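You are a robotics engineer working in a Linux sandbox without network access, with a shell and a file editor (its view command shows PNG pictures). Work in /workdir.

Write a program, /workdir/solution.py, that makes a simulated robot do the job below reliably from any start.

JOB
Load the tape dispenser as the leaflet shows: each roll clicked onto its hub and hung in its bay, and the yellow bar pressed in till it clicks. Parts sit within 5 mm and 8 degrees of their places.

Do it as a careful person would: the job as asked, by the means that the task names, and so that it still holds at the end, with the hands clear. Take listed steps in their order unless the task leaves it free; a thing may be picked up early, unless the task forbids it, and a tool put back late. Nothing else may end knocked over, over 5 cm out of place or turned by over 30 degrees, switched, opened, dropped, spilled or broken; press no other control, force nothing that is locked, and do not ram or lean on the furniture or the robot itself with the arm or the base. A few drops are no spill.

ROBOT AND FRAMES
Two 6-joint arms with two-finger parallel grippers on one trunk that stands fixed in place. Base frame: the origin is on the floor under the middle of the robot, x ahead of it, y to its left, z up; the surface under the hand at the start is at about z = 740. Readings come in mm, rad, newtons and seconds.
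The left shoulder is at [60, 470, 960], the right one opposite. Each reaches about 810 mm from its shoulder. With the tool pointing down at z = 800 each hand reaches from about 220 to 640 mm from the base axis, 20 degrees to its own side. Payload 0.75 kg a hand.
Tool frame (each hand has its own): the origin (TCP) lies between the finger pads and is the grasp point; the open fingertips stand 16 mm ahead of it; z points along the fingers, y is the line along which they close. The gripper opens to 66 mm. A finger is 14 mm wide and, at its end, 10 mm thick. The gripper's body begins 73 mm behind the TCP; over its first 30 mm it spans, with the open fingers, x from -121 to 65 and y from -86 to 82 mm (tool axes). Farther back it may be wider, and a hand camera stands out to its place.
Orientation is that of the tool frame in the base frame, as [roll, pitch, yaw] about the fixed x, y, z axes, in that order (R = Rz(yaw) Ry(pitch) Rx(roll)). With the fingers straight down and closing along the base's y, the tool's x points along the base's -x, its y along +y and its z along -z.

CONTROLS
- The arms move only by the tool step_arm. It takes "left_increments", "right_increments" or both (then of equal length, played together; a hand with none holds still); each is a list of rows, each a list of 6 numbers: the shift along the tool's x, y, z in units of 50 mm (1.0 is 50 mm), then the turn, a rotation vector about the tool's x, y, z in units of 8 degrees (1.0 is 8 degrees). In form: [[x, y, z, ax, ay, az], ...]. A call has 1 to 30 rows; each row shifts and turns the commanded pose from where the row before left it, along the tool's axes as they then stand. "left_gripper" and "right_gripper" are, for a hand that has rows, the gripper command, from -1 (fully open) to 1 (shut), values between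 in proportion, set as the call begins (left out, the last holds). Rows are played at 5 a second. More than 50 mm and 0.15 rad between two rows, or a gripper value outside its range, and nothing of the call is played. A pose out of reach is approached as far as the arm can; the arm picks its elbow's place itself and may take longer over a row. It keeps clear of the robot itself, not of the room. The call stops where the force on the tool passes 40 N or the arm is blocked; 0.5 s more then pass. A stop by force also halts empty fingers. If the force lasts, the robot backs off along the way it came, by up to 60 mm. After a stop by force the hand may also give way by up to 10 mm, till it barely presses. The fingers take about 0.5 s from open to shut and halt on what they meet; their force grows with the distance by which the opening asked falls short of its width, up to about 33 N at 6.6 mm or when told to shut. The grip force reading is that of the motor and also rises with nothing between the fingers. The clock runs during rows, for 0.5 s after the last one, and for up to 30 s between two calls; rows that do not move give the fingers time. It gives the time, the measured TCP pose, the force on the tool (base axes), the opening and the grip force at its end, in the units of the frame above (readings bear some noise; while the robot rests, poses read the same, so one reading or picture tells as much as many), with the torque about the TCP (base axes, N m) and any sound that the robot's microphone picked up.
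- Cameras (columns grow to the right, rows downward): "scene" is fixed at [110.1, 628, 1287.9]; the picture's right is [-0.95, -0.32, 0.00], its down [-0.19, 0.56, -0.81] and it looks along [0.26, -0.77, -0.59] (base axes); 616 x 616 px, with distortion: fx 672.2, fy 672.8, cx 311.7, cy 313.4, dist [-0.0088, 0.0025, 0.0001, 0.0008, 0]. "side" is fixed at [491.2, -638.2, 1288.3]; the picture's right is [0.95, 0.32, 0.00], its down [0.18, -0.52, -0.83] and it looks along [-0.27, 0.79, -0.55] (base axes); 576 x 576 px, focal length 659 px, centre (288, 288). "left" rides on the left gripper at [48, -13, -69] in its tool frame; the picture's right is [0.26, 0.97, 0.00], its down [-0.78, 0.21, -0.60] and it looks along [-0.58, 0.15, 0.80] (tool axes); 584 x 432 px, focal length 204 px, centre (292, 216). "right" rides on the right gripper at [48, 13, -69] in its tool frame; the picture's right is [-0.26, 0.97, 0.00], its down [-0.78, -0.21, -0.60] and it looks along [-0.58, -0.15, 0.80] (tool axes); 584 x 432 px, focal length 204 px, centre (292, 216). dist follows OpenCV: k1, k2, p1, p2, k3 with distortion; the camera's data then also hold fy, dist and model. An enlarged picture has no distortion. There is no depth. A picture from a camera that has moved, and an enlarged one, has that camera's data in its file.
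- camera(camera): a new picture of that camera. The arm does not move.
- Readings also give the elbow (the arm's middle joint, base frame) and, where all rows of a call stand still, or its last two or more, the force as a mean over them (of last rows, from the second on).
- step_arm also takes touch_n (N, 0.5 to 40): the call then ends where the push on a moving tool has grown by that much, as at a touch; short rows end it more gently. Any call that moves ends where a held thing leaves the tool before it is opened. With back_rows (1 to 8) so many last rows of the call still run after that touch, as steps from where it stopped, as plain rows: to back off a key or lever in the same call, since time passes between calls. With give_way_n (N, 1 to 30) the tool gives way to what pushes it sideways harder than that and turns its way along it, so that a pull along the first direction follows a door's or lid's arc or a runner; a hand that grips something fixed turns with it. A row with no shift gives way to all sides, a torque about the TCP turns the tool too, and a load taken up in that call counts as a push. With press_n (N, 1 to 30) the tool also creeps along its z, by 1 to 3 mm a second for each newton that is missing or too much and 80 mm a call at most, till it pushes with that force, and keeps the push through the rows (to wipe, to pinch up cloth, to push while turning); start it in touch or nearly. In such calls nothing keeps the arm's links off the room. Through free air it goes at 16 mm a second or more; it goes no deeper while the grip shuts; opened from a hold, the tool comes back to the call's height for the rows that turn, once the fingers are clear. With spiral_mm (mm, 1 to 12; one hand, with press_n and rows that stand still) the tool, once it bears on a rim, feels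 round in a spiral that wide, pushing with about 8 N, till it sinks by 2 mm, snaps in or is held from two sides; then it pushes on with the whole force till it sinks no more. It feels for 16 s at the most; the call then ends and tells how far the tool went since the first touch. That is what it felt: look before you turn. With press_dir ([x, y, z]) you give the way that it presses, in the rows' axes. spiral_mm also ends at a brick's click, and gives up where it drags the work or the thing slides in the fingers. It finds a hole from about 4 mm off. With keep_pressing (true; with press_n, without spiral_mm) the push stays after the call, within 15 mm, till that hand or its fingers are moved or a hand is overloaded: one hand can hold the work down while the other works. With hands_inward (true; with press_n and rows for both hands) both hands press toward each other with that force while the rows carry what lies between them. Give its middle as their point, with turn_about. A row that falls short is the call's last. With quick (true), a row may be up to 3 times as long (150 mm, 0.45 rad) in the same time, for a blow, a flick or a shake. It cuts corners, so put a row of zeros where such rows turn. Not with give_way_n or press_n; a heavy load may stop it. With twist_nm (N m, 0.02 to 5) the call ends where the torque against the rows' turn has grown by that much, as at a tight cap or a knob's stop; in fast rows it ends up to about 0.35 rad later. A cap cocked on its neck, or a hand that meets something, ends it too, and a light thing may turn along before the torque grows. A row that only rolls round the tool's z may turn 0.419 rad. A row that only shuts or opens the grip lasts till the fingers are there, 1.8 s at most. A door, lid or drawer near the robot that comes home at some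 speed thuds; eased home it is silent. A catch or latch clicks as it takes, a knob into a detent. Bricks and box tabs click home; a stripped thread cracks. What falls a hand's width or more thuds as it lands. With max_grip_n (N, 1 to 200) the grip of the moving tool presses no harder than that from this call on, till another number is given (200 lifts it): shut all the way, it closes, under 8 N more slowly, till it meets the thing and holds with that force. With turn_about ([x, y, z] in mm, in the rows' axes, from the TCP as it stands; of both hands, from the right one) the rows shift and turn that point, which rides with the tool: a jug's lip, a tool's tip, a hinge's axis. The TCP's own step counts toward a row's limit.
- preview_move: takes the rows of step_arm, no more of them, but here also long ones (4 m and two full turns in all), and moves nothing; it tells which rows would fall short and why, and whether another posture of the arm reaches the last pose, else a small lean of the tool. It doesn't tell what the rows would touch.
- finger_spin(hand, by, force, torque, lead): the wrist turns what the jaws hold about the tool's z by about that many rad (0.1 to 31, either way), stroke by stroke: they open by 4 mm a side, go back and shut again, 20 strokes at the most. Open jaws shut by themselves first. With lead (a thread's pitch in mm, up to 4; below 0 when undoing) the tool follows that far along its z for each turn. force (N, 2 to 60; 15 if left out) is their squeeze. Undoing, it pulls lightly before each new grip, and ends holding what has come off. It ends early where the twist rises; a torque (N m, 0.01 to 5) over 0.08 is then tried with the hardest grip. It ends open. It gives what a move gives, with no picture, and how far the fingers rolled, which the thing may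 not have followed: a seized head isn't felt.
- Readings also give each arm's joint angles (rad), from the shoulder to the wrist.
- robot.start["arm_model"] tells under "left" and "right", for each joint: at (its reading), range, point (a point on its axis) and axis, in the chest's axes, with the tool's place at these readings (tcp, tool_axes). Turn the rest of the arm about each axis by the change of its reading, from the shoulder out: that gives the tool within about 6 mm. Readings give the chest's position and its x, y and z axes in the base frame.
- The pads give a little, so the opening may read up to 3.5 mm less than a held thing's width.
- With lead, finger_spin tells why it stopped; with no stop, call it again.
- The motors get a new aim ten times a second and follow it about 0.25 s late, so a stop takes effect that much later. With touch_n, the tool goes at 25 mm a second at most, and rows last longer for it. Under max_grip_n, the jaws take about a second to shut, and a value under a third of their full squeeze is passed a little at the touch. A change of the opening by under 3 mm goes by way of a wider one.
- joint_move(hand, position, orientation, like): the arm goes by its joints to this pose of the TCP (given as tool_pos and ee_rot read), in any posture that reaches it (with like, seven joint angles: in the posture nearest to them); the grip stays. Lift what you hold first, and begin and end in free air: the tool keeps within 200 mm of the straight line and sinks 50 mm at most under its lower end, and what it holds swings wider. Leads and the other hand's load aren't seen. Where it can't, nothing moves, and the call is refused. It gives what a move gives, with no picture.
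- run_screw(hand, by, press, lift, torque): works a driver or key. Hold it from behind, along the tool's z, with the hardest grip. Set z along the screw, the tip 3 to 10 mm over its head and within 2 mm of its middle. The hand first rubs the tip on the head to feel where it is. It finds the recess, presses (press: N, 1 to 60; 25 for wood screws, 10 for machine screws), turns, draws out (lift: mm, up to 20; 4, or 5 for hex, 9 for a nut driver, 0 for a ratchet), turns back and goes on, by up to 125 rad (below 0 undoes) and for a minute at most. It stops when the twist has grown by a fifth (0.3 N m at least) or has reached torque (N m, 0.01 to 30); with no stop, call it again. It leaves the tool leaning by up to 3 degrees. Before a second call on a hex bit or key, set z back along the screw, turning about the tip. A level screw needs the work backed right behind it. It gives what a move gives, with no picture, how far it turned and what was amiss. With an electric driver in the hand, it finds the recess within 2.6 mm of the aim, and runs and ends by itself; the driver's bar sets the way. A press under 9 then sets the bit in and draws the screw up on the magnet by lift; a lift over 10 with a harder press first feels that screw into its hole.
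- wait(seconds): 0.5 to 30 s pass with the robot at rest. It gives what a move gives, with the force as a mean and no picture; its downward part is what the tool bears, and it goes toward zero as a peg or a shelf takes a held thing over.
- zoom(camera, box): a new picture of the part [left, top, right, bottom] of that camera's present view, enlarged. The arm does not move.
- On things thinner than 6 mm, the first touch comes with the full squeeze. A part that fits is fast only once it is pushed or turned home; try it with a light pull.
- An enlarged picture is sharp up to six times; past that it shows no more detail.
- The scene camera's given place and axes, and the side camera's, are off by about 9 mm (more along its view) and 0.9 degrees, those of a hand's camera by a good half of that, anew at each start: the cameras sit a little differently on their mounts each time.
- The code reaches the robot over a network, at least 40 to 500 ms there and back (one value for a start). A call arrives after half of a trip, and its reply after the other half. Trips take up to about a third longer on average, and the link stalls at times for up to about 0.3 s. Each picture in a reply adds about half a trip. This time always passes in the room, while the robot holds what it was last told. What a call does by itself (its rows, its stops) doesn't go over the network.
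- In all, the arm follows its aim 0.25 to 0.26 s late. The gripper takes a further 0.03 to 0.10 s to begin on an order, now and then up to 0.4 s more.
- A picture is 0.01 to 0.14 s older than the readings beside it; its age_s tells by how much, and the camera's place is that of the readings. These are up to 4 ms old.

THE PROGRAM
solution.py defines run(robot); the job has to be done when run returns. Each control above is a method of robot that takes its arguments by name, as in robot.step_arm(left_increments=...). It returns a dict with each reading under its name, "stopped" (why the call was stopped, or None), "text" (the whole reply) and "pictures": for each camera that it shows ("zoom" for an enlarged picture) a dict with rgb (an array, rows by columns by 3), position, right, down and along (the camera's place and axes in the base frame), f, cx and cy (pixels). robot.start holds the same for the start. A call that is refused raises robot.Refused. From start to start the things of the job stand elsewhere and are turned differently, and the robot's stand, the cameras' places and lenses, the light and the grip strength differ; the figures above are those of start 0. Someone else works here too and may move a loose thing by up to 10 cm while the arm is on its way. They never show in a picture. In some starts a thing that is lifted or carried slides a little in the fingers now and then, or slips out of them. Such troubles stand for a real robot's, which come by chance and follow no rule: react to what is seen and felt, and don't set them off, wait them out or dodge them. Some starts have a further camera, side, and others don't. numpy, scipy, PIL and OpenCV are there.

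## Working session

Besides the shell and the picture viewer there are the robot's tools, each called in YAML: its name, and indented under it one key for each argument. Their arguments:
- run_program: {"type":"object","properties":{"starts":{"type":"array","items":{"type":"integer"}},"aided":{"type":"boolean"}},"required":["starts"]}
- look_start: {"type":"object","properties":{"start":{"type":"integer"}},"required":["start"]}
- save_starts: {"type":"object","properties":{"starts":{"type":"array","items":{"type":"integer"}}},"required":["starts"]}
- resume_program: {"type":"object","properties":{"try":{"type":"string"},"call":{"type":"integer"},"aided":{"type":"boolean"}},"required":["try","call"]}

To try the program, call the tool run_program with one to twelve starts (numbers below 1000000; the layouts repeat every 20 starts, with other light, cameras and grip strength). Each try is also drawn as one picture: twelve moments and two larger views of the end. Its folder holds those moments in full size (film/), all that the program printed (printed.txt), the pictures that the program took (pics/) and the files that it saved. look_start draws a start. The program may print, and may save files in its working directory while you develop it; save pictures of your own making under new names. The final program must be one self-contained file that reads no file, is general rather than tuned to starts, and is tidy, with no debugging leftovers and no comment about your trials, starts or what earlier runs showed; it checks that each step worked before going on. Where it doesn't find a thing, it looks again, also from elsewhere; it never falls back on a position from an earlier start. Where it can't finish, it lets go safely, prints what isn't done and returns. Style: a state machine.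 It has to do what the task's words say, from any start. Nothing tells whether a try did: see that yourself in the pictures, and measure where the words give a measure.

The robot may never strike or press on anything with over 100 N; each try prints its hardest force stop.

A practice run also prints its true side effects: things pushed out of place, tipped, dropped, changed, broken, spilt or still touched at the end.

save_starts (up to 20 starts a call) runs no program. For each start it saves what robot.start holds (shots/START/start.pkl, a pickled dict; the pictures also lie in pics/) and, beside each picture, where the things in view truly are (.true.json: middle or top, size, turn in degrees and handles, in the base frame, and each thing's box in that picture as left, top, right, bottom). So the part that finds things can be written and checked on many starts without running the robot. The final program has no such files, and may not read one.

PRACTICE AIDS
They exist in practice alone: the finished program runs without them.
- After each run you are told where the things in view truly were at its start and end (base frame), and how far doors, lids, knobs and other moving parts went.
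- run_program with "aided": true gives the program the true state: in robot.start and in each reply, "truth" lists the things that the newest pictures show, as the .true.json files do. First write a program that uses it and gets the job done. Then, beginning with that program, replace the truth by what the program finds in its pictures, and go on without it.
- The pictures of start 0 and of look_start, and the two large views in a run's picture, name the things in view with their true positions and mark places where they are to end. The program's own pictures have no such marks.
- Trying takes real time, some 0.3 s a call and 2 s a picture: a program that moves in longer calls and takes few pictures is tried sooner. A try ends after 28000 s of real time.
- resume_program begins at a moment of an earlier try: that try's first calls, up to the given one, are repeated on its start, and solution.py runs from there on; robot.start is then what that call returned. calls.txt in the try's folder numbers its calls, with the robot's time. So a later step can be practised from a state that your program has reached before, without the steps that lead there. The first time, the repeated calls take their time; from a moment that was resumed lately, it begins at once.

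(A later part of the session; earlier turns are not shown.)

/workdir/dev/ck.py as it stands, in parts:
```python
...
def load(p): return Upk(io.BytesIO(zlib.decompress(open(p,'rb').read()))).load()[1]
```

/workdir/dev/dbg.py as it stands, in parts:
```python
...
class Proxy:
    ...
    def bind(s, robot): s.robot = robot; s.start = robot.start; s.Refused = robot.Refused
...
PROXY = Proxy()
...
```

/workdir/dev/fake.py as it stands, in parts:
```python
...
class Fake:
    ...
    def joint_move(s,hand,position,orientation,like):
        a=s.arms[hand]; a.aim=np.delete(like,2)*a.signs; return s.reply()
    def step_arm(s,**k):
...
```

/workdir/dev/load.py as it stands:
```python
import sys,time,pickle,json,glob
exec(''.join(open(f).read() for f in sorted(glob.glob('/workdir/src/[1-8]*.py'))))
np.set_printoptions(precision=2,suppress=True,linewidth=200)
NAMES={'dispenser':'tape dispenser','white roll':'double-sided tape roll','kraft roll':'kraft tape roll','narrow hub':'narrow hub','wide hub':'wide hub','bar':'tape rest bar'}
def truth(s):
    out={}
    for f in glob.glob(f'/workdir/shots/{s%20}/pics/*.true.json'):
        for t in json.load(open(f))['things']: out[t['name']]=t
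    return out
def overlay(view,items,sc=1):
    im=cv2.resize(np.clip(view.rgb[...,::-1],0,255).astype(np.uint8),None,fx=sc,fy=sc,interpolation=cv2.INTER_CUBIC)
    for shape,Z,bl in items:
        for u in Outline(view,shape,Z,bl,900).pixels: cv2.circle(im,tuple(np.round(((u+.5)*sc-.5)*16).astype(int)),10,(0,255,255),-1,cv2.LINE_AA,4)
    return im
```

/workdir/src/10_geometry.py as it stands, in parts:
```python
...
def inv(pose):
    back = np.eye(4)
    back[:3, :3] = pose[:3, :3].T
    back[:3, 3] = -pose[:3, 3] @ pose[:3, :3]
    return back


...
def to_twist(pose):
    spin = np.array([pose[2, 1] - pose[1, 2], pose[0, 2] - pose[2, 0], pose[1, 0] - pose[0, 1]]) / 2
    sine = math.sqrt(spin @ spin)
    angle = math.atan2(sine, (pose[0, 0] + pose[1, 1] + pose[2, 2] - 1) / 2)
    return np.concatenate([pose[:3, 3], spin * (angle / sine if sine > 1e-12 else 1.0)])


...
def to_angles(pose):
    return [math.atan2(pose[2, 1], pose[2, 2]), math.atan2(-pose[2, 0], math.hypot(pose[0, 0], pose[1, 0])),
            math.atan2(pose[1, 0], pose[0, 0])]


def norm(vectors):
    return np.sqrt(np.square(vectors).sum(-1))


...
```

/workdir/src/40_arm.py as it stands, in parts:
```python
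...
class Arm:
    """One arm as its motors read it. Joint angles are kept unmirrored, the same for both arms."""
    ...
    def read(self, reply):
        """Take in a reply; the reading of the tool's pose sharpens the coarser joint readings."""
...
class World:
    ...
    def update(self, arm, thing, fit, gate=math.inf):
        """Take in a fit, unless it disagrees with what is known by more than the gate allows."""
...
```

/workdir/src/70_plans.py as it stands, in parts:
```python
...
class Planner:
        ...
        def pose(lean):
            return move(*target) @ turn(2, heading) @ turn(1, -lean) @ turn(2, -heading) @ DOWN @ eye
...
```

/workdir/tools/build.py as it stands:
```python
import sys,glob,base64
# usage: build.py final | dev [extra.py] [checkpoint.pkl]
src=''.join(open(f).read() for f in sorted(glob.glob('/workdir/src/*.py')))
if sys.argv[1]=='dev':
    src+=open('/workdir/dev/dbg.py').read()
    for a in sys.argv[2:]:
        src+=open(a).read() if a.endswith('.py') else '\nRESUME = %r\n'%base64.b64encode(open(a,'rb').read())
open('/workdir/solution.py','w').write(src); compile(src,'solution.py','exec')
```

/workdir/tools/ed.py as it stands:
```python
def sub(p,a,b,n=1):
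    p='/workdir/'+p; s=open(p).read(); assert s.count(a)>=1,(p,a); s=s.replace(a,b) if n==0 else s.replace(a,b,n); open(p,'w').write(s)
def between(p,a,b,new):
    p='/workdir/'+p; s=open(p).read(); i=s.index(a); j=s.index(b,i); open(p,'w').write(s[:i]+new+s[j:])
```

View /tmp/a.png

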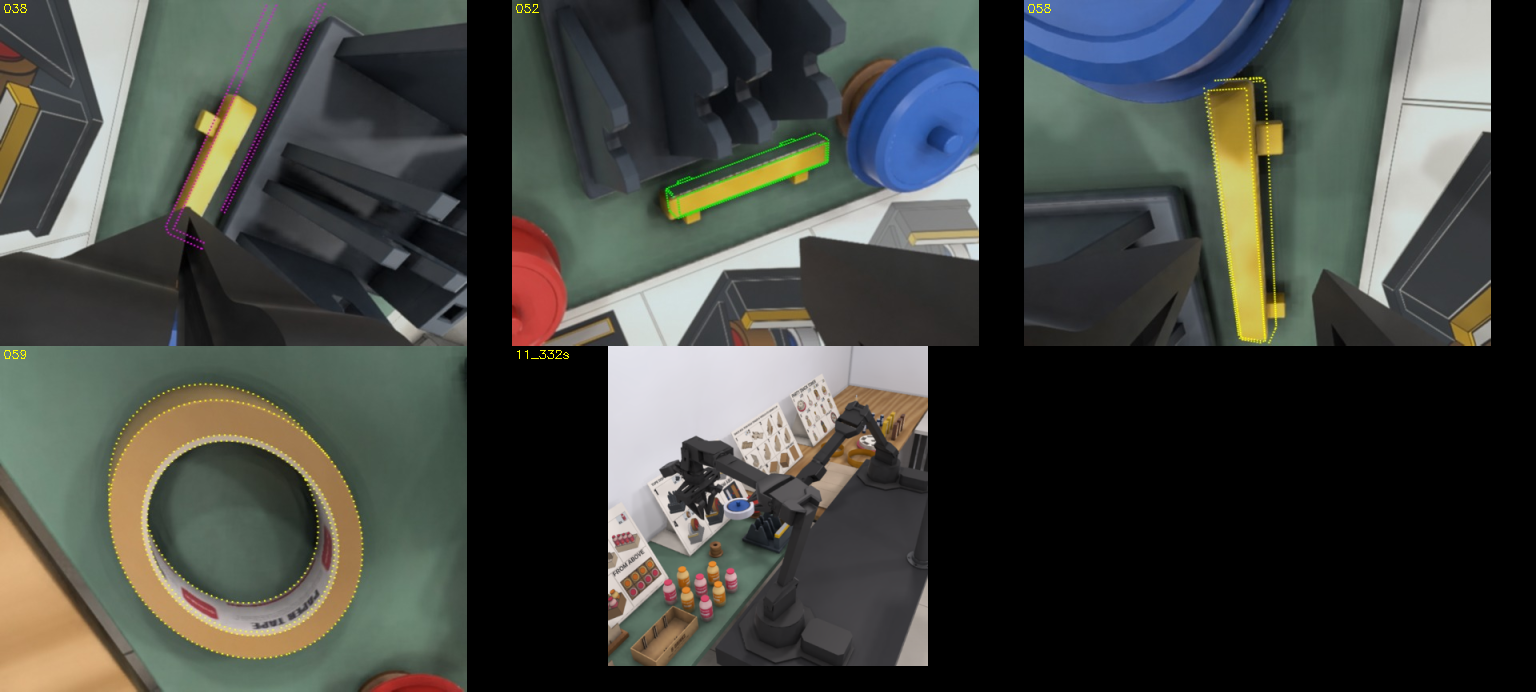

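```bash
cd /workdir && cat > /tmp/r.py <<'E'
exec(open('/workdir/dev/load.py').read())
d=pickle.load(open('/workdir/shots/0/start.pkl','rb')); A={h:Arm(h,d) for h in('left','right')}
rows=[]
for r in sorted(glob.glob('/workdir/runs/01[89]_start*')):
    L=[x for x in pickle.load(open(r+'/log.pkl','rb')) if x[0]=='call']; last=None
    for _,n,name,kw,rep in L:
        if name=='joint_move' and last:
            h=kw['hand']; a=A[h]; q0=np.delete(last[h+'_joint angles'],2)*a.signs; q1=np.delete(kw['like'],2)*a.signs
            P=np.array([a.pose(q0+(q1-q0)*t)[:3,3] for t in np.linspace(0,1,30)]); u=P[-1]-P[0]; t=np.clip((P-P[0])@u/(u@u),0,1)
            dev=norm(P-P[0]-t[:,None]*u).max(); sink=min(P[0,2],P[-1,2])-P[:,2].min()
            rows.append((r[-11:],n,h[0],dev,sink,q0,q1,rep['time']-last['time']))
        if 'left_joint angles' in rep: last=rep
print(len(rows))
for k in (3,4):
    for x in sorted(rows,key=lambda x:-x[k])[:5]: print(*[np.round(v,1) if isinstance(v,float) else v for v in x])
    print()
for x in rows:
    if x[5][4]<0 or x[6][4]<0: print(*[np.round(v,1) if isinstance(v,float) else v for v in x])
E
python /tmp/r.py; grep -n "refused" runs/019_start8/log.txt runs/019_start16/log.txt | head -4
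```

```text
726
/018_start1 290 l 196.0 13.3 [-0.24 -0.24  1.75 -0.    1.62 -0.24] [-0.61  0.29  2.56  1.03 -1.32  0.07] 4.4
/018_start7 157 l 182.7 2.3 [-0.25 -0.24  1.76  0.    1.62 -0.25] [-0.84  0.38  2.36  0.75 -1.16 -0.  ] 4.1
/018_start7 172 r 171.9 7.8 [ 0.65  0.12  2.69 -0.93 -1.12 -0.11] [ 0.24 -0.25  1.74  0.01  1.61  0.25] 5.5
019_start19 141 r 165.1 0.0 [ 0.24 -0.26  1.76  0.    1.62  0.24] [ 1.2   0.69  1.66 -0.06 -0.81 -1.54] 3.9
/018_start4 173 l 164.7 9.0 [-0.25 -0.24  1.76 -0.    1.62 -0.25] [-0.94  0.23  2.56  0.53 -1.14  0.1 ] 4.0

/018_start5 344 l 115.1 70.4 [-0.95  0.59  0.96  0.4   1.28 -1.08] [-0.49  0.51  1.91 -2.02  1.32  0.19] 3.7
019_start19 285 l 108.0 52.9 [-1.16  0.36  2.02 -0.03 -0.77  1.57] [-1.52  0.67  0.89  0.92  1.55 -1.61] 3.6
019_start13 349 l 101.9 50.6 [-0.96  0.71  0.86  0.31  1.34 -0.99] [-0.52  0.36  2.02 -1.85  1.45  0.13] 4.2
/019_start9 153 r 65.8 31.7 [ 1.13  0.61  1.65  0.02 -0.63 -1.47] [ 1.37  0.76  0.68 -0.8   1.62  1.48] 3.4
/018_start1 428 l 126.8 28.3 [-0.25 -0.24  1.76 -0.    1.61 -0.24] [-1.1  -0.08  2.79 -0.04 -1.15  1.54] 4.5

/018_start1 266 r 155.9 0.0 [ 0.24 -0.24  1.76  0.    1.62  0.24] [ 1.19  0.68  1.68  0.01 -0.82  1.47] 3.9
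/018_start1 286 r 18.9 0.0 [ 1.19  0.85  1.33  0.02 -0.6   1.45] [ 1.01  0.23  2.27 -0.67 -0.75  0.07] 2.2
/018_start1 290 l 196.0 13.3 [-0.24 -0.24  1.75 -0.    1.62 -0.24] [-0.61  0.29  2.56  1.03 -1.32  0.07] 4.4
/018_start1 306 r 154.3 0.0 [ 0.93  0.1   2.43 -0.78 -0.77  0.11] [ 0.24 -0.26  1.74  0.    1.62  0.25] 5.6
/018_start1 308 l 2.0 0.0 [-0.84  0.4   2.41  0.76 -1.24  0.1 ] [-0.86  0.13  2.52  0.79 -1.14  0.  ] 1.8
/018_start1 309 l 114.9 21.6 [-0.85  0.15  2.52  0.8  -1.13 -0.  ] [-0.54  0.48  1.01  0.03  1.61 -0.4 ] 4.1
/018_start1 428 l 126.8 28.3 [-0.25 -0.24  1.76 -0.    1.61 -0.24] [-1.1  -0.08  2.79 -0.04 -1.15  1.54] 4.5
/018_start1 429 l 2.7 0.0 [-1.09 -0.08  2.79 -0.04 -1.14  1.53] [-1.05  0.25  2.69  0.01 -1.39  1.51] 1.4
/018_start1 446 l 2.2 0.0 [-1.06  0.34  2.46  0.01 -1.22  1.52] [-1.09  0.07  2.55 -0.04 -1.07  1.54] 2.6
/018_start1 447 l 113.3 27.7 [-1.09  0.09  2.55 -0.04 -1.06  1.54] [-0.54  0.36  1.13  0.06  1.53 -0.41] 3.9
/018_start4 149 r 135.8 0.0 [ 0.24 -0.25  1.76  0.01  1.62  0.24] [ 1.09  0.54  1.99 -0.01 -0.93  1.5 ] 3.8
/018_start4 168 r 1.6 0.0 [ 1.1   0.71  1.64 -0.05 -0.69  1.56] [ 1.12  0.51  1.76 -0.02 -0.64  1.54] 1.2
/018_start4 169 r 35.6 23.0 [ 1.12  0.55  1.76 -0.01 -0.64  1.54] [ 1.23  0.37  1.31 -0.21  1.3  -0.48] 3.0
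/018_start4 173 l 164.7 9.0 [-0.25 -0.24  1.76 -0.    1.62 -0.25] [-0.94  0.23  2.56  0.53 -1.14  0.1 ] 4.0
/018_start4 189 l 1.9 0.0 [-1.05  0.34  2.36  0.39 -1.03  0.09] [-1.09  0.09  2.45  0.38 -0.89  0.04] 1.7
/018_start4 190 l 99.8 27.7 [-1.09  0.11  2.45  0.38 -0.89  0.05] [-0.73  0.4   1.16  0.07  1.58 -0.83] 3.5
/018_start4 326 l 138.1 1.2 [-0.24 -0.25  1.76  0.    1.62 -0.25] [-1.14  0.38  2.19  0.05 -0.96  1.56] 3.7
/018_start4 344 l 66.1 2.8 [-1.14  0.55  1.91  0.04 -0.82  1.57] [-0.82  0.21  1.32  0.14  1.5  -0.92] 4.3
/018_start5 139 r 128.6 0.3 [ 0.24 -0.26  1.76  0.    1.62  0.24] [ 1.04  0.45  2.2   0.01 -1.08  1.47] 4.2
/018_start5 157 r 2.3 0.0 [ 1.04  0.58  1.91 -0.   -0.88  1.48] [ 0.92  0.4   2.13 -0.51 -0.72 -0.6 ] 2.6
/018_start5 161 l 144.8 3.8 [-0.25 -0.25  1.76 -0.    1.62 -0.24] [-0.68  0.23  2.53  0.59 -1.02  0.61] 4.0
/018_start5 176 r 140.8 0.0 [ 0.87  0.29  2.3  -0.57 -0.75 -0.59] [ 0.24 -0.26  1.74  0.01  1.61  0.25] 5.6
/018_start5 178 l 6.9 0.0 [-0.8   0.41  2.31  0.44 -0.96  0.61] [-0.81 -0.08  2.49  0.58 -0.71  0.4 ] 1.9
/018_start5 179 l 16.1 4.9 [-0.81 -0.05  2.49  0.57 -0.72  0.41] [-0.77  0.68  0.85  0.13  1.42 -0.85] 3.4
/018_start5 291 l 138.0 2.5 [-0.24 -0.26  1.76 -0.    1.62 -0.24] [-1.17  0.38  2.25 -0.04 -1.05  1.49] 4.0
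/018_start5 308 l 62.0 21.6 [-1.17  0.51  1.98 -0.04 -0.88  1.49] [-0.98  0.54  1.1   0.44  1.21 -1.16] 4.4
/018_start6 194 r 120.4 0.0 [ 0.24 -0.26  1.76  0.    1.62  0.24] [ 1.    0.61  1.8   0.04 -0.83 -1.51] 3.9
/018_start6 211 r 19.0 0.9 [ 0.99  0.79  1.45  0.04 -0.64 -1.52] [ 1.05  0.57  0.92 -0.41  1.35  1.09] 3.8
/018_start7 135 r 147.1 0.0 [ 0.24 -0.26  1.76  0.    1.62  0.24] [ 1.16  0.6   1.85 -0.01 -0.88  1.46] 3.7
/018_start7 153 r 34.3 0.0 [ 1.15  0.78  1.5   0.02 -0.67  1.41] [ 0.8   0.22  2.56 -0.77 -1.08 -0.14] 2.0
/018_start7 157 l 182.7 2.3 [-0.25 -0.24  1.76  0.    1.62 -0.25] [-0.84  0.38  2.36  0.75 -1.16 -0.  ] 4.1
/018_start7 172 r 171.9 7.8 [ 0.65  0.12  2.69 -0.93 -1.12 -0.11] [ 0.24 -0.25  1.74  0.01  1.61  0.25] 5.5
/018_start7 174 l 6.3 0.0 [-0.99  0.52  2.15  0.56 -1.06  0.02] [-1.03  0.07  2.35  0.61 -0.87 -0.13] 1.9
/018_start7 175 l 117.7 8.8 [-1.03  0.1   2.35  0.62 -0.86 -0.12] [-0.67  0.35  1.04 -0.06  1.73 -0.71] 3.7
/018_start7 285 l 150.5 0.0 [-0.24 -0.25  1.76 -0.    1.62 -0.24] [-1.1   0.46  2.02  0.2  -0.88  1.33] 3.7
/018_start7 302 l 80.7 0.0 [-1.13  0.63  1.71  0.19 -0.71  1.31] [-0.78  0.21  1.31  0.03  1.47 -0.81] 4.4
019_start10 139 r 134.2 0.0 [ 0.24 -0.26  1.76  0.    1.62  0.25] [ 1.08  0.58  1.93  0.02 -0.93  1.49] 3.8
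019_start10 157 r 1.6 0.0 [ 1.07  0.73  1.59  0.05 -0.7   1.41] [ 1.09  0.53  1.73  0.09 -0.67  1.37] 1.2
019_start10 158 r 61.3 28.3 [ 1.09  0.57  1.73  0.09 -0.67  1.37] [ 1.17 -0.01  2.02 -0.87  0.88 -0.14] 2.6
019_start10 163 l 163.7 0.0 [-0.24 -0.25  1.76 -0.    1.62 -0.24] [-0.86  0.56  2.    0.58 -0.92  0.35] 3.8
019_start10 180 l 5.4 0.0 [-0.93  0.74  1.68  0.58 -0.77  0.25] [-0.94  0.35  1.93  0.63 -0.68  0.16] 1.7
019_start10 181 l 119.0 0.1 [-0.94  0.39  1.93  0.63 -0.67  0.17] [-0.66  0.31  1.08 -0.01  1.73 -0.74] 3.5
019_start10 292 l 143.9 0.0 [-0.24 -0.26  1.76  0.01  1.62 -0.25] [-1.1   0.61  1.82  0.07 -0.83  1.42] 3.7
019_start10 309 l 68.1 2.7 [-1.11  0.78  1.46  0.07 -0.62  1.41] [-0.81  0.53  0.9   0.08  1.63 -0.89] 3.7
019_start11 153 r 154.2 0.0 [ 0.24 -0.25  1.76  0.    1.62  0.25] [ 1.16  0.68  1.7  -0.04 -0.82 -1.53] 3.6
019_start11 171 r 1.6 0.0 [ 1.17  0.88  1.32 -0.02 -0.62 -1.55] [ 1.19  0.68  1.47  0.02 -0.61 -1.59] 1.6
019_start13 138 r 129.4 0.0 [ 0.24 -0.26  1.76  0.01  1.62  0.24] [ 1.05  0.59  1.88  0.03 -0.9  -1.47] 4.1
019_start13 156 r 6.0 0.3 [ 1.06  0.75  1.55 -0.02 -0.69 -1.38] [ 0.96  0.46  2.25  0.19 -1.2  -1.57] 1.9
019_start13 160 l 120.1 4.2 [-0.24 -0.25  1.76 -0.01  1.62 -0.24] [-1.01  0.41  2.36 -0.07 -1.2  -1.53] 4.3
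019_start13 175 r 2.3 0.0 [ 0.99  0.42  2.44  0.21 -1.32 -1.55] [ 1.02  0.14  2.55  0.25 -1.18 -1.59] 3.3
019_start13 176 r 100.4 15.1 [ 1.01  0.17  2.55  0.25 -1.19 -1.59] [ 0.24 -0.26  1.74 -0.    1.61  0.25] 4.2
019_start13 178 l 1.8 0.0 [-0.99  0.52  2.11 -0.05 -1.02 -1.53] [-1.02  0.29  2.22 -0.09 -0.93 -1.5 ] 1.8
019_start13 179 l 89.5 26.5 [-1.01  0.32  2.22 -0.09 -0.92 -1.5 ] [-0.79  0.55  0.89  0.12  1.61 -0.76] 3.9
019_start13 288 l 130.9 0.0 [-0.24 -0.26  1.76 -0.    1.62 -0.24] [-1.06  0.58  1.87 -0.   -0.86  1.47] 4.0
019_start13 306 l 16.4 0.0 [-1.05  0.76  1.53 -0.01 -0.68  1.48] [-0.96  0.23  1.34  0.32  1.32 -1.  ] 4.1
019_start14 201 r 120.0 0.0 [ 0.24 -0.24  1.76 -0.    1.62  0.24] [ 0.96  0.5   2.04 -0.06 -0.9  -1.57] 3.7
019_start14 219 r 86.5 27.3 [ 0.97  0.68  1.68 -0.04 -0.72 -1.57] [ 1.29  0.87  0.61 -0.68  1.46  1.29] 3.9
019_start14 329 l 127.6 0.0 [-0.24 -0.26  1.77 -0.    1.61 -0.25] [-1.03  0.56  1.84  0.01 -0.83 -1.4 ] 3.7
019_start14 346 l 31.0 17.3 [-1.03  0.73  1.5  -0.01 -0.63 -1.39] [-1.01  0.74  0.8   0.6   1.24  2.06] 4.0
019_start16 136 r 132.4 0.0 [ 0.24 -0.26  1.76  0.01  1.62  0.24] [ 1.04  0.66  1.74  0.01 -0.84 -1.57] 4.0
019_start18 164 r 131.8 0.0 [ 0.24 -0.26  1.76  0.    1.62  0.24] [ 1.07  0.56  1.95  0.   -0.91  1.48] 3.8
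019_start18 181 r 1.6 0.0 [ 1.06  0.73  1.58  0.04 -0.66  1.43] [ 1.09  0.53  1.71  0.07 -0.61  1.4 ] 1.5
019_start18 182 r 49.3 26.6 [ 1.08  0.57  1.71  0.06 -0.61  1.41] [ 1.24  0.62  0.9  -0.59  1.51  1.29] 3.2
019_start18 289 l 139.0 0.0 [-0.24 -0.25  1.76 -0.    1.62 -0.25] [-1.09  0.55  1.88  0.08 -0.8  -1.57] 3.7
019_start18 306 l 1.5 0.0 [-1.09  0.72  1.55  0.07 -0.62 -1.57] [-1.11  0.52  1.68  0.04 -0.58 -1.54] 2.4
019_start18 307 l 65.7 6.7 [-1.11  0.56  1.68  0.04 -0.58 -1.54] [-0.76  0.2   1.34  0.1   1.58 -0.69] 3.2
019_start19 141 r 165.1 0.0 [ 0.24 -0.26  1.76  0.    1.62  0.24] [ 1.2   0.69  1.66 -0.06 -0.81 -1.54] 3.9
019_start19 158 r 1.6 0.0 [ 1.2   0.89  1.29 -0.06 -0.64 -1.52] [ 1.23  0.69  1.44 -0.02 -0.62 -1.55] 1.6
019_start19 159 r 39.5 10.8 [ 1.23  0.73  1.44 -0.01 -0.62 -1.55] [ 1.1   0.54  0.9  -0.29  1.49  1.03] 3.4
019_start19 266 l 140.4 1.8 [-0.24 -0.25  1.76 -0.    1.62 -0.25] [-1.15  0.41  2.2   0.01 -1.04  1.51] 4.1
019_start19 284 l 1.6 0.0 [-1.14  0.53  1.92  0.01 -0.85  1.54] [-1.17  0.33  2.02 -0.03 -0.77  1.57] 2.2
019_start19 285 l 108.0 52.9 [-1.16  0.36  2.02 -0.03 -0.77  1.57] [-1.52  0.67  0.89  0.92  1.55 -1.61] 3.6
/019_start8 318 l 143.5 0.0 [-0.24 -0.28  1.74  0.    1.62 -0.24] [-1.1   0.57  1.86  0.05 -0.86  1.5 ] 4.0
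/019_start8 335 l 38.8 12.0 [-1.11  0.73  1.54  0.04 -0.68  1.51] [-1.24  0.75  0.69  0.39  1.42 -1.08] 4.0
/019_start9 135 r 137.1 0.0 [ 0.24 -0.26  1.76  0.01  1.62  0.24] [ 1.11  0.6   1.87  0.02 -0.89 -1.5 ] 3.8
/019_start9 152 r 1.5 0.0 [ 1.11  0.77  1.52 -0.01 -0.67 -1.45] [ 1.13  0.58  1.65  0.03 -0.63 -1.48] 1.9
/019_start9 153 r 65.8 31.7 [ 1.13  0.61  1.65  0.02 -0.63 -1.47] [ 1.37  0.76  0.68 -0.8   1.62  1.48] 3.4
/019_start9 273 l 148.3 0.0 [-0.24 -0.26  1.76 -0.    1.62 -0.25] [-1.14  0.6   1.83  0.04 -0.87  1.47] 3.8
/019_start9 290 l 8.6 0.0 [-1.13  0.77  1.5   0.03 -0.7   1.47] [-1.16  0.24  1.33  0.37  1.34 -1.13] 4.5
runs/019_start8/log.txt:233:148 SETBACK hang_reel the right arm was refused a move: it found no way there; nothing moved
runs/019_start16/log.txt:240:154 SETBACK hand_over the right arm was refused a move: it found no way there; nothing moved
runs/019_start16/log.txt:256:156 SETBACK survey the right arm was refused a move: it found no way there; nothing moved
runs/019_start16/log.txt:272:158 SETBACK survey the right arm was refused a move: it found no way there; nothing moved
```

```bash
cd /workdir && sed -n 168,174p runs/019_start11/calls.txt | cut -c1-100; cat > dev/x20.py <<'E'

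def run(robot):
    PROXY.bind(robot)
    base = pickle.loads(zlib.decompress(base64.b64decode(ARM)))
    arm = Arm.__new__(Arm); arm.__dict__.update(base); arm.read(robot.start)
    def go(q):
        try:
            r = robot.joint_move(hand='right', position=arm.pose(q)[:3, 3].tolist(), orientation=to_angles(arm.pose(q)), like=np.insert(q * arm.signs, 2, 0).tolist())
            arm.read(r); print('ok', np.round(q, 2).tolist(), np.round(arm.q, 2).tolist(), arm.pose(arm.q)[:3, 3], r['time']); return True
        except robot.Refused as e:
            print('REFUSED', np.round(q, 2).tolist(), e); return False
    start = arm.q.copy(); goal = np.array([0.24, -0.26, 1.76, 0, 1.62, 0.24]); print(start)
    for t in (1, .8, .6, .5, .4, .3, .2, .1):
        if go(start + (goal - start) * t): break
    go(goal)
    go(start)
    go(np.array([1.34, 0.8, 0.86, -0.77, 1.33, 1.42]))
E
python - <<'E'
exec(open('/workdir/dev/load.py').read())
import zlib,base64
d=pickle.load(open('/workdir/shots/11/start.pkl','rb')); a=Arm('right',d)
open('/workdir/dev/x20.py','a').write('\nARM = %r\n'%base64.b64encode(zlib.compress(pickle.dumps(a.__dict__))))
E
python tools/build.py dev dev/x20.py
```

```text
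168 307.7 s zoom
169 310.8 s joint_move
170 311.9 s wait
171 313.5 s joint_move
172 314.9 s step_arm
173 316.4 s step_arm
174 318.0 s step_arm
```

resume_program:
  try: "019_start11"
  call: 171

```text
start 11: the program ran to its end; ended at 316 s after 9 calls; force stops 0; side effects: tape narrow hub is still touched; tape narrow roll is still touched; picture: runs/020_start11/film.png
truly, at the start (base frame, mm): tape dispenser middle [371.0, 71.0, 785.0], turned -89.0 degrees; narrow hub middle [465.0, 200.0, 793.0], turned -90.0 degrees; wide hub middle [465.0, -80.0, 799.0], turned -90.0 degrees; double-sided tape roll middle [349.0, 217.0, 752.0], turned -90.0 degrees; kraft tape roll middle [328.0, -110.0, 758.0], turned 57.0 degrees; tape rest bar middle [479.0, 48.0, 753.0], turned -89.0 degrees; strawberry drink middle [312.0, 329.0, 782.0], turned -20.0 degrees; kraft snack box lid lip middle [295.0, -272.0, 744.0], turned to 12.0 degrees (shut 90.0, open 0.0); mango drink middle [382.0, 329.0, 782.0], turned -20.0 degrees; kraft snack box right lid corner flap middle [386.0, -272.0, 743.0], turned to -0.0 degrees (shut 90.0, open 0.0); kraft snack box left lid corner flap middle [204.0, -272.0, 743.0], turned to -0.0 degrees (shut 90.0, open 0.0); kraft snack box right lid tongue middle [387.0, -308.0, 744.0], turned to -0.0 degrees (shut 36.0, open 0.0); kraft snack box left lid tongue middle [203.0, -308.0, 744.0], turned to -0.0 degrees (shut 36.0, open 0.0); kraft snack box lid middle [295.0, -345.0, 740.0], turned to -0.0 degrees (shut 90.0, open 0.0); kraft snack box right lid skirt middle [384.0, -346.0, 743.0], turned to 12.0 degrees (shut 90.0, open 0.0); mango drink middle [312.0, 397.0, 782.0], turned -90.0 degrees
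truly, at the end (base frame, mm): tape dispenser middle [340.0, 29.0, 785.0], turned -90.0 degrees; narrow hub middle [353.0, 198.0, 948.0], turned -96.0 degrees; wide hub middle [465.0, -80.0, 799.0], turned -90.0 degrees; double-sided tape roll middle [353.0, 198.0, 950.0], turned -89.0 degrees; kraft tape roll middle [328.0, -110.0, 758.0], turned 57.0 degrees; tape rest bar middle [276.0, 29.0, 808.0], turned -90.0 degrees; strawberry drink middle [312.0, 329.0, 782.0], turned -20.0 degrees; mango drink middle [382.0, 329.0, 782.0], turned -20.0 degrees; mango drink middle [312.0, 397.0, 782.0], turned -90.0 degrees; strawberry drink middle [382.0, 397.0, 782.0], turned -55.0 degrees; strawberry drink middle [312.0, 465.0, 782.0], turned -90.0 degrees; mango drink middle [382.0, 465.0, 782.0], turned -55.0 degrees; mango drink middle [452.0, 397.0, 782.0], turned 15.0 degrees; strawberry drink middle [452.0, 465.0, 782.0], turned 15.0 degrees; leaflet middle [630.0, 53.0, 873.0], turned -90.0 degrees; kraft drinks carrier middle [355.0, 600.0, 765.0], turned -90.0 degrees
truly, parts that move: kraft snack box lid lip turns from 90 (shut) to 0 (open) degrees: 12 at the start, 12 to 12 on the way, 12 at the end; kraft snack box right lid corner flap turns from 90 (shut) to 0 (open) degrees: -0 at the start, -0 to -0 on the way, -0 at the end; kraft snack box left lid corner flap turns from 90 (shut) to 0 (open) degrees: -0 at the start, -0 to -0 on the way, -0 at the end; kraft snack box right lid tongue turns from 36 (shut) to 0 (open) degrees: -0 at the start, -0 to -0 on the way, -0 at the end; kraft snack box left lid tongue turns from 36 (shut) to 0 (open) degrees: -0 at the start, -0 to -0 on the way, -0 at the end; kraft snack box lid turns from 90 (shut) to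 0 (open) degrees: -0 at the start, -0 to -0 on the way, -0 at the end; kraft snack box right lid skirt turns from 90 (shut) to 0 (open) degrees: 12 at the start, 12 to 12 on the way, 12 at the end; kraft snack box back wall turns from 90 (shut) to 0 (open) degrees: -0 at the start, -0 to -0 on the way, -0 at the end
[ 1.2  0.7  1.5  0.  -0.6 -1.6]
REFUSED [0.24, -0.26, 1.76, 0.0, 1.62, 0.24] it found no way there; nothing moved
REFUSED [0.43, -0.06, 1.7, 0.0, 1.18, -0.12] it found no way there; nothing moved
REFUSED [0.62, 0.13, 1.64, 0.01, 0.73, -0.49] it found no way there; nothing moved
REFUSED [0.71, 0.23, 1.62, 0.01, 0.51, -0.67] it found no way there; nothing moved
REFUSED [0.81, 0.33, 1.59, 0.01, 0.29, -0.85] it found no way there; nothing moved
ok [0.9, 0.43, 1.56, 0.01, 0.07, -1.03] [0.91, 0.46, 1.57, 0.02, 0.06, -1.05] [448.4  25.9 969.5] 314.3
REFUSED [0.24, -0.26, 1.76, 0.0, 1.62, 0.24] it found no way there; nothing moved
ok [1.19, 0.72, 1.47, 0.02, -0.6, -1.58] [1.19, 0.73, 1.49, 0.02, -0.59, -1.57] [315.6 162.4 948.2] 315.8
REFUSED [1.34, 0.8, 0.86, -0.77, 1.33, 1.42] it found no way there; nothing moved
```

```bash
cd /workdir && python - <<'E'
exec(open('/workdir/tools/ed.py').read())
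between('dev/x20.py',"    start = arm.q.copy()","\nARM =",'''    def rows(q):
        n = int(np.abs(q - arm.q).sum() / 0.14) + 1
        poses = [arm.pose(arm.aim + (q - arm.aim) * k / n) for k in range(n + 1)]
        rs = [(to_twist(inv(a) @ b) / np.repeat([50, math.radians(8)], 3)).tolist() for a, b in zip(poses, poses[1:])]
        for k in range(0, n, 10):
            r = robot.step_arm(right_increments=rs[k:k + 10]); arm.read(r)
            print(n, np.round(arm.aim + (q - arm.aim) * min(k + 10, n) / n, 2).tolist(), np.round(arm.q, 2).tolist(), r['stopped'], r['time'])
        arm.aim = q
    start = arm.q.copy(); arm.aim = np.array([1.19, 0.68, 1.47, 0.02, -0.61, -1.59])
    rows(np.array([1.34, 0.8, 0.86, -0.77, 1.33, 1.42])); rows(start); rows(np.array([0.24, -0.26, 1.76, 0, 1.62, 0.24]))
''')
E
python tools/build.py dev dev/x20.py
```

```text
(no output)
```

resume_program:
  try: "019_start11"
  call: 171

```text
start 11: the program ran to its end; ended at 349 s after 15 calls; force stops 0; side effects: tape narrow hub is still touched; tape narrow roll is still touched; picture: runs/021_start11/film.png
truly, at the start (base frame, mm): tape dispenser middle [371.0, 71.0, 785.0], turned -89.0 degrees; narrow hub middle [465.0, 200.0, 793.0], turned -90.0 degrees; wide hub middle [465.0, -80.0, 799.0], turned -90.0 degrees; double-sided tape roll middle [349.0, 217.0, 752.0], turned -90.0 degrees; kraft tape roll middle [328.0, -110.0, 758.0], turned 57.0 degrees; tape rest bar middle [479.0, 48.0, 753.0], turned -89.0 degrees; strawberry drink middle [312.0, 329.0, 782.0], turned -20.0 degrees; kraft snack box lid lip middle [295.0, -272.0, 744.0], turned to 12.0 degrees (shut 90.0, open 0.0); mango drink middle [382.0, 329.0, 782.0], turned -20.0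 degrees; kraft snack box right lid corner flap middle [386.0, -272.0, 743.0], turned to -0.0 degrees (shut 90.0, open 0.0); kraft snack box left lid corner flap middle [204.0, -272.0, 743.0], turned to -0.0 degrees (shut 90.0, open 0.0); kraft snack box right lid tongue middle [387.0, -308.0, 744.0], turned to -0.0 degrees (shut 36.0, open 0.0); kraft snack box left lid tongue middle [203.0, -308.0, 744.0], turned to -0.0 degrees (shut 36.0, open 0.0); kraft snack box lid middle [295.0, -345.0, 740.0], turned to -0.0 degrees (shut 90.0, open 0.0); kraft snack box right lid skirt middle [384.0, -346.0, 743.0], turned to 12.0 degrees (shut 90.0, open 0.0); mango drink middle [312.0, 397.0, 782.0], turned -90.0 degrees
truly, at the end (base frame, mm): tape dispenser middle [340.0, 29.0, 785.0], turned -90.0 degrees; narrow hub middle [330.0, -394.0, 1032.0], turned -169.0 degrees; wide hub middle [465.0, -80.0, 799.0], turned -90.0 degrees; double-sided tape roll middle [330.0, -396.0, 1032.0], turned -173.0 degrees; kraft tape roll middle [328.0, -110.0, 758.0], turned 57.0 degrees; tape rest bar middle [276.0, 29.0, 808.0], turned -90.0 degrees; mango drink middle [312.0, 397.0, 782.0], turned -90.0 degrees; strawberry drink middle [382.0, 397.0, 782.0], turned -55.0 degrees; strawberry drink middle [312.0, 465.0, 782.0], turned -90.0 degrees; strawberry drink middle [312.0, 329.0, 782.0], turned -20.0 degrees; mango drink middle [382.0, 465.0, 782.0], turned -55.0 degrees; mango drink middle [382.0, 329.0, 782.0], turned -20.0 degrees; mango drink middle [452.0, 397.0, 782.0], turned 15.0 degrees; strawberry drink middle [452.0, 465.0, 782.0], turned 15.0 degrees; kraft snack box right lid skirt middle [384.0, -346.0, 743.0], turned to 12.0 degrees (shut 90.0, open 0.0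); kraft snack box back wall middle [295.0, -436.0, 740.0], turned to -0.0 degrees (shut 90.0, open 0.0)
truly, parts that move: kraft snack box lid lip turns from 90 (shut) to 0 (open) degrees: 12 at the start, 12 to 12 on the way, 12 at the end; kraft snack box right lid corner flap turns from 90 (shut) to 0 (open) degrees: -0 at the start, -0 to -0 on the way, -0 at the end; kraft snack box left lid corner flap turns from 90 (shut) to 0 (open) degrees: -0 at the start, -0 to -0 on the way, -0 at the end; kraft snack box right lid tongue turns from 36 (shut) to 0 (open) degrees: -0 at the start, -0 to -0 on the way, -0 at the end; kraft snack box left lid tongue turns from 36 (shut) to 0 (open) degrees: -0 at the start, -0 to -0 on the way, -0 at the end; kraft snack box lid turns from 90 (shut) to 0 (open) degrees: -0 at the start, -0 to -0 on the way, -0 at the end; kraft snack box right lid skirt turns from 90 (shut) to 0 (open) degrees: 12 at the start, 12 to 12 on the way, 12 at the end; kraft snack box back wall turns from 90 (shut) to 0 (open) degrees: -0 at the start, -0 to -0 on the way, -0 at the end
47 [1.22, 0.71, 1.34, -0.15, -0.2, -0.95] [1.22, 0.72, 1.36, -0.13, -0.19, -0.96] None 315.1
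47 [1.25, 0.73, 1.21, -0.32, 0.22, -0.31] [1.25, 0.74, 1.23, -0.3, 0.22, -0.33] None 317.6
47 [1.29, 0.76, 1.08, -0.48, 0.63, 0.33] [1.28, 0.77, 1.1, -0.47, 0.63, 0.32] None 320.3
47 [1.32, 0.78, 0.95, -0.65, 1.04, 0.97] [1.32, 0.79, 0.98, -0.64, 1.04, 0.97] None 322.9
47 [1.34, 0.8, 0.86, -0.77, 1.33, 1.42] [1.33, 0.82, 0.87, -0.75, 1.34, 1.4] None 324.9
47 [1.31, 0.78, 0.99, -0.6, 0.92, 0.78] [1.32, 0.81, 1.0, -0.6, 0.93, 0.79] None 327.5
47 [1.28, 0.77, 1.12, -0.43, 0.51, 0.14] [1.28, 0.81, 1.13, -0.43, 0.52, 0.16] None 330.0
47 [1.24, 0.75, 1.25, -0.27, 0.1, -0.5] [1.25, 0.79, 1.26, -0.29, 0.11, -0.47] None 332.6
47 [1.21, 0.73, 1.38, -0.1, -0.31, -1.13] [1.22, 0.77, 1.39, -0.1, -0.3, -1.12] None 335.2
47 [1.19, 0.72, 1.47, 0.02, -0.6, -1.58] [1.2, 0.76, 1.48, 0.02, -0.59, -1.57] None 337.1
45 [0.98, 0.5, 1.54, 0.01, -0.11, -1.18] [0.98, 0.54, 1.54, 0.04, -0.1, -1.21] None 339.7
45 [0.77, 0.29, 1.6, 0.01, 0.39, -0.77] [0.77, 0.32, 1.6, 0.01, 0.4, -0.77] None 342.3
45 [0.56, 0.07, 1.66, 0.01, 0.88, -0.37] [0.56, 0.1, 1.67, 0.01, 0.89, -0.37] None 344.8
45 [0.35, -0.15, 1.73, 0.0, 1.37, 0.04] [0.35, -0.12, 1.72, 0.0, 1.38, 0.03] None 347.4
45 [0.24, -0.26, 1.76, 0.0, 1.62, 0.24] [0.25, -0.23, 1.76, -0.0, 1.63, 0.23] None 349.1
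```

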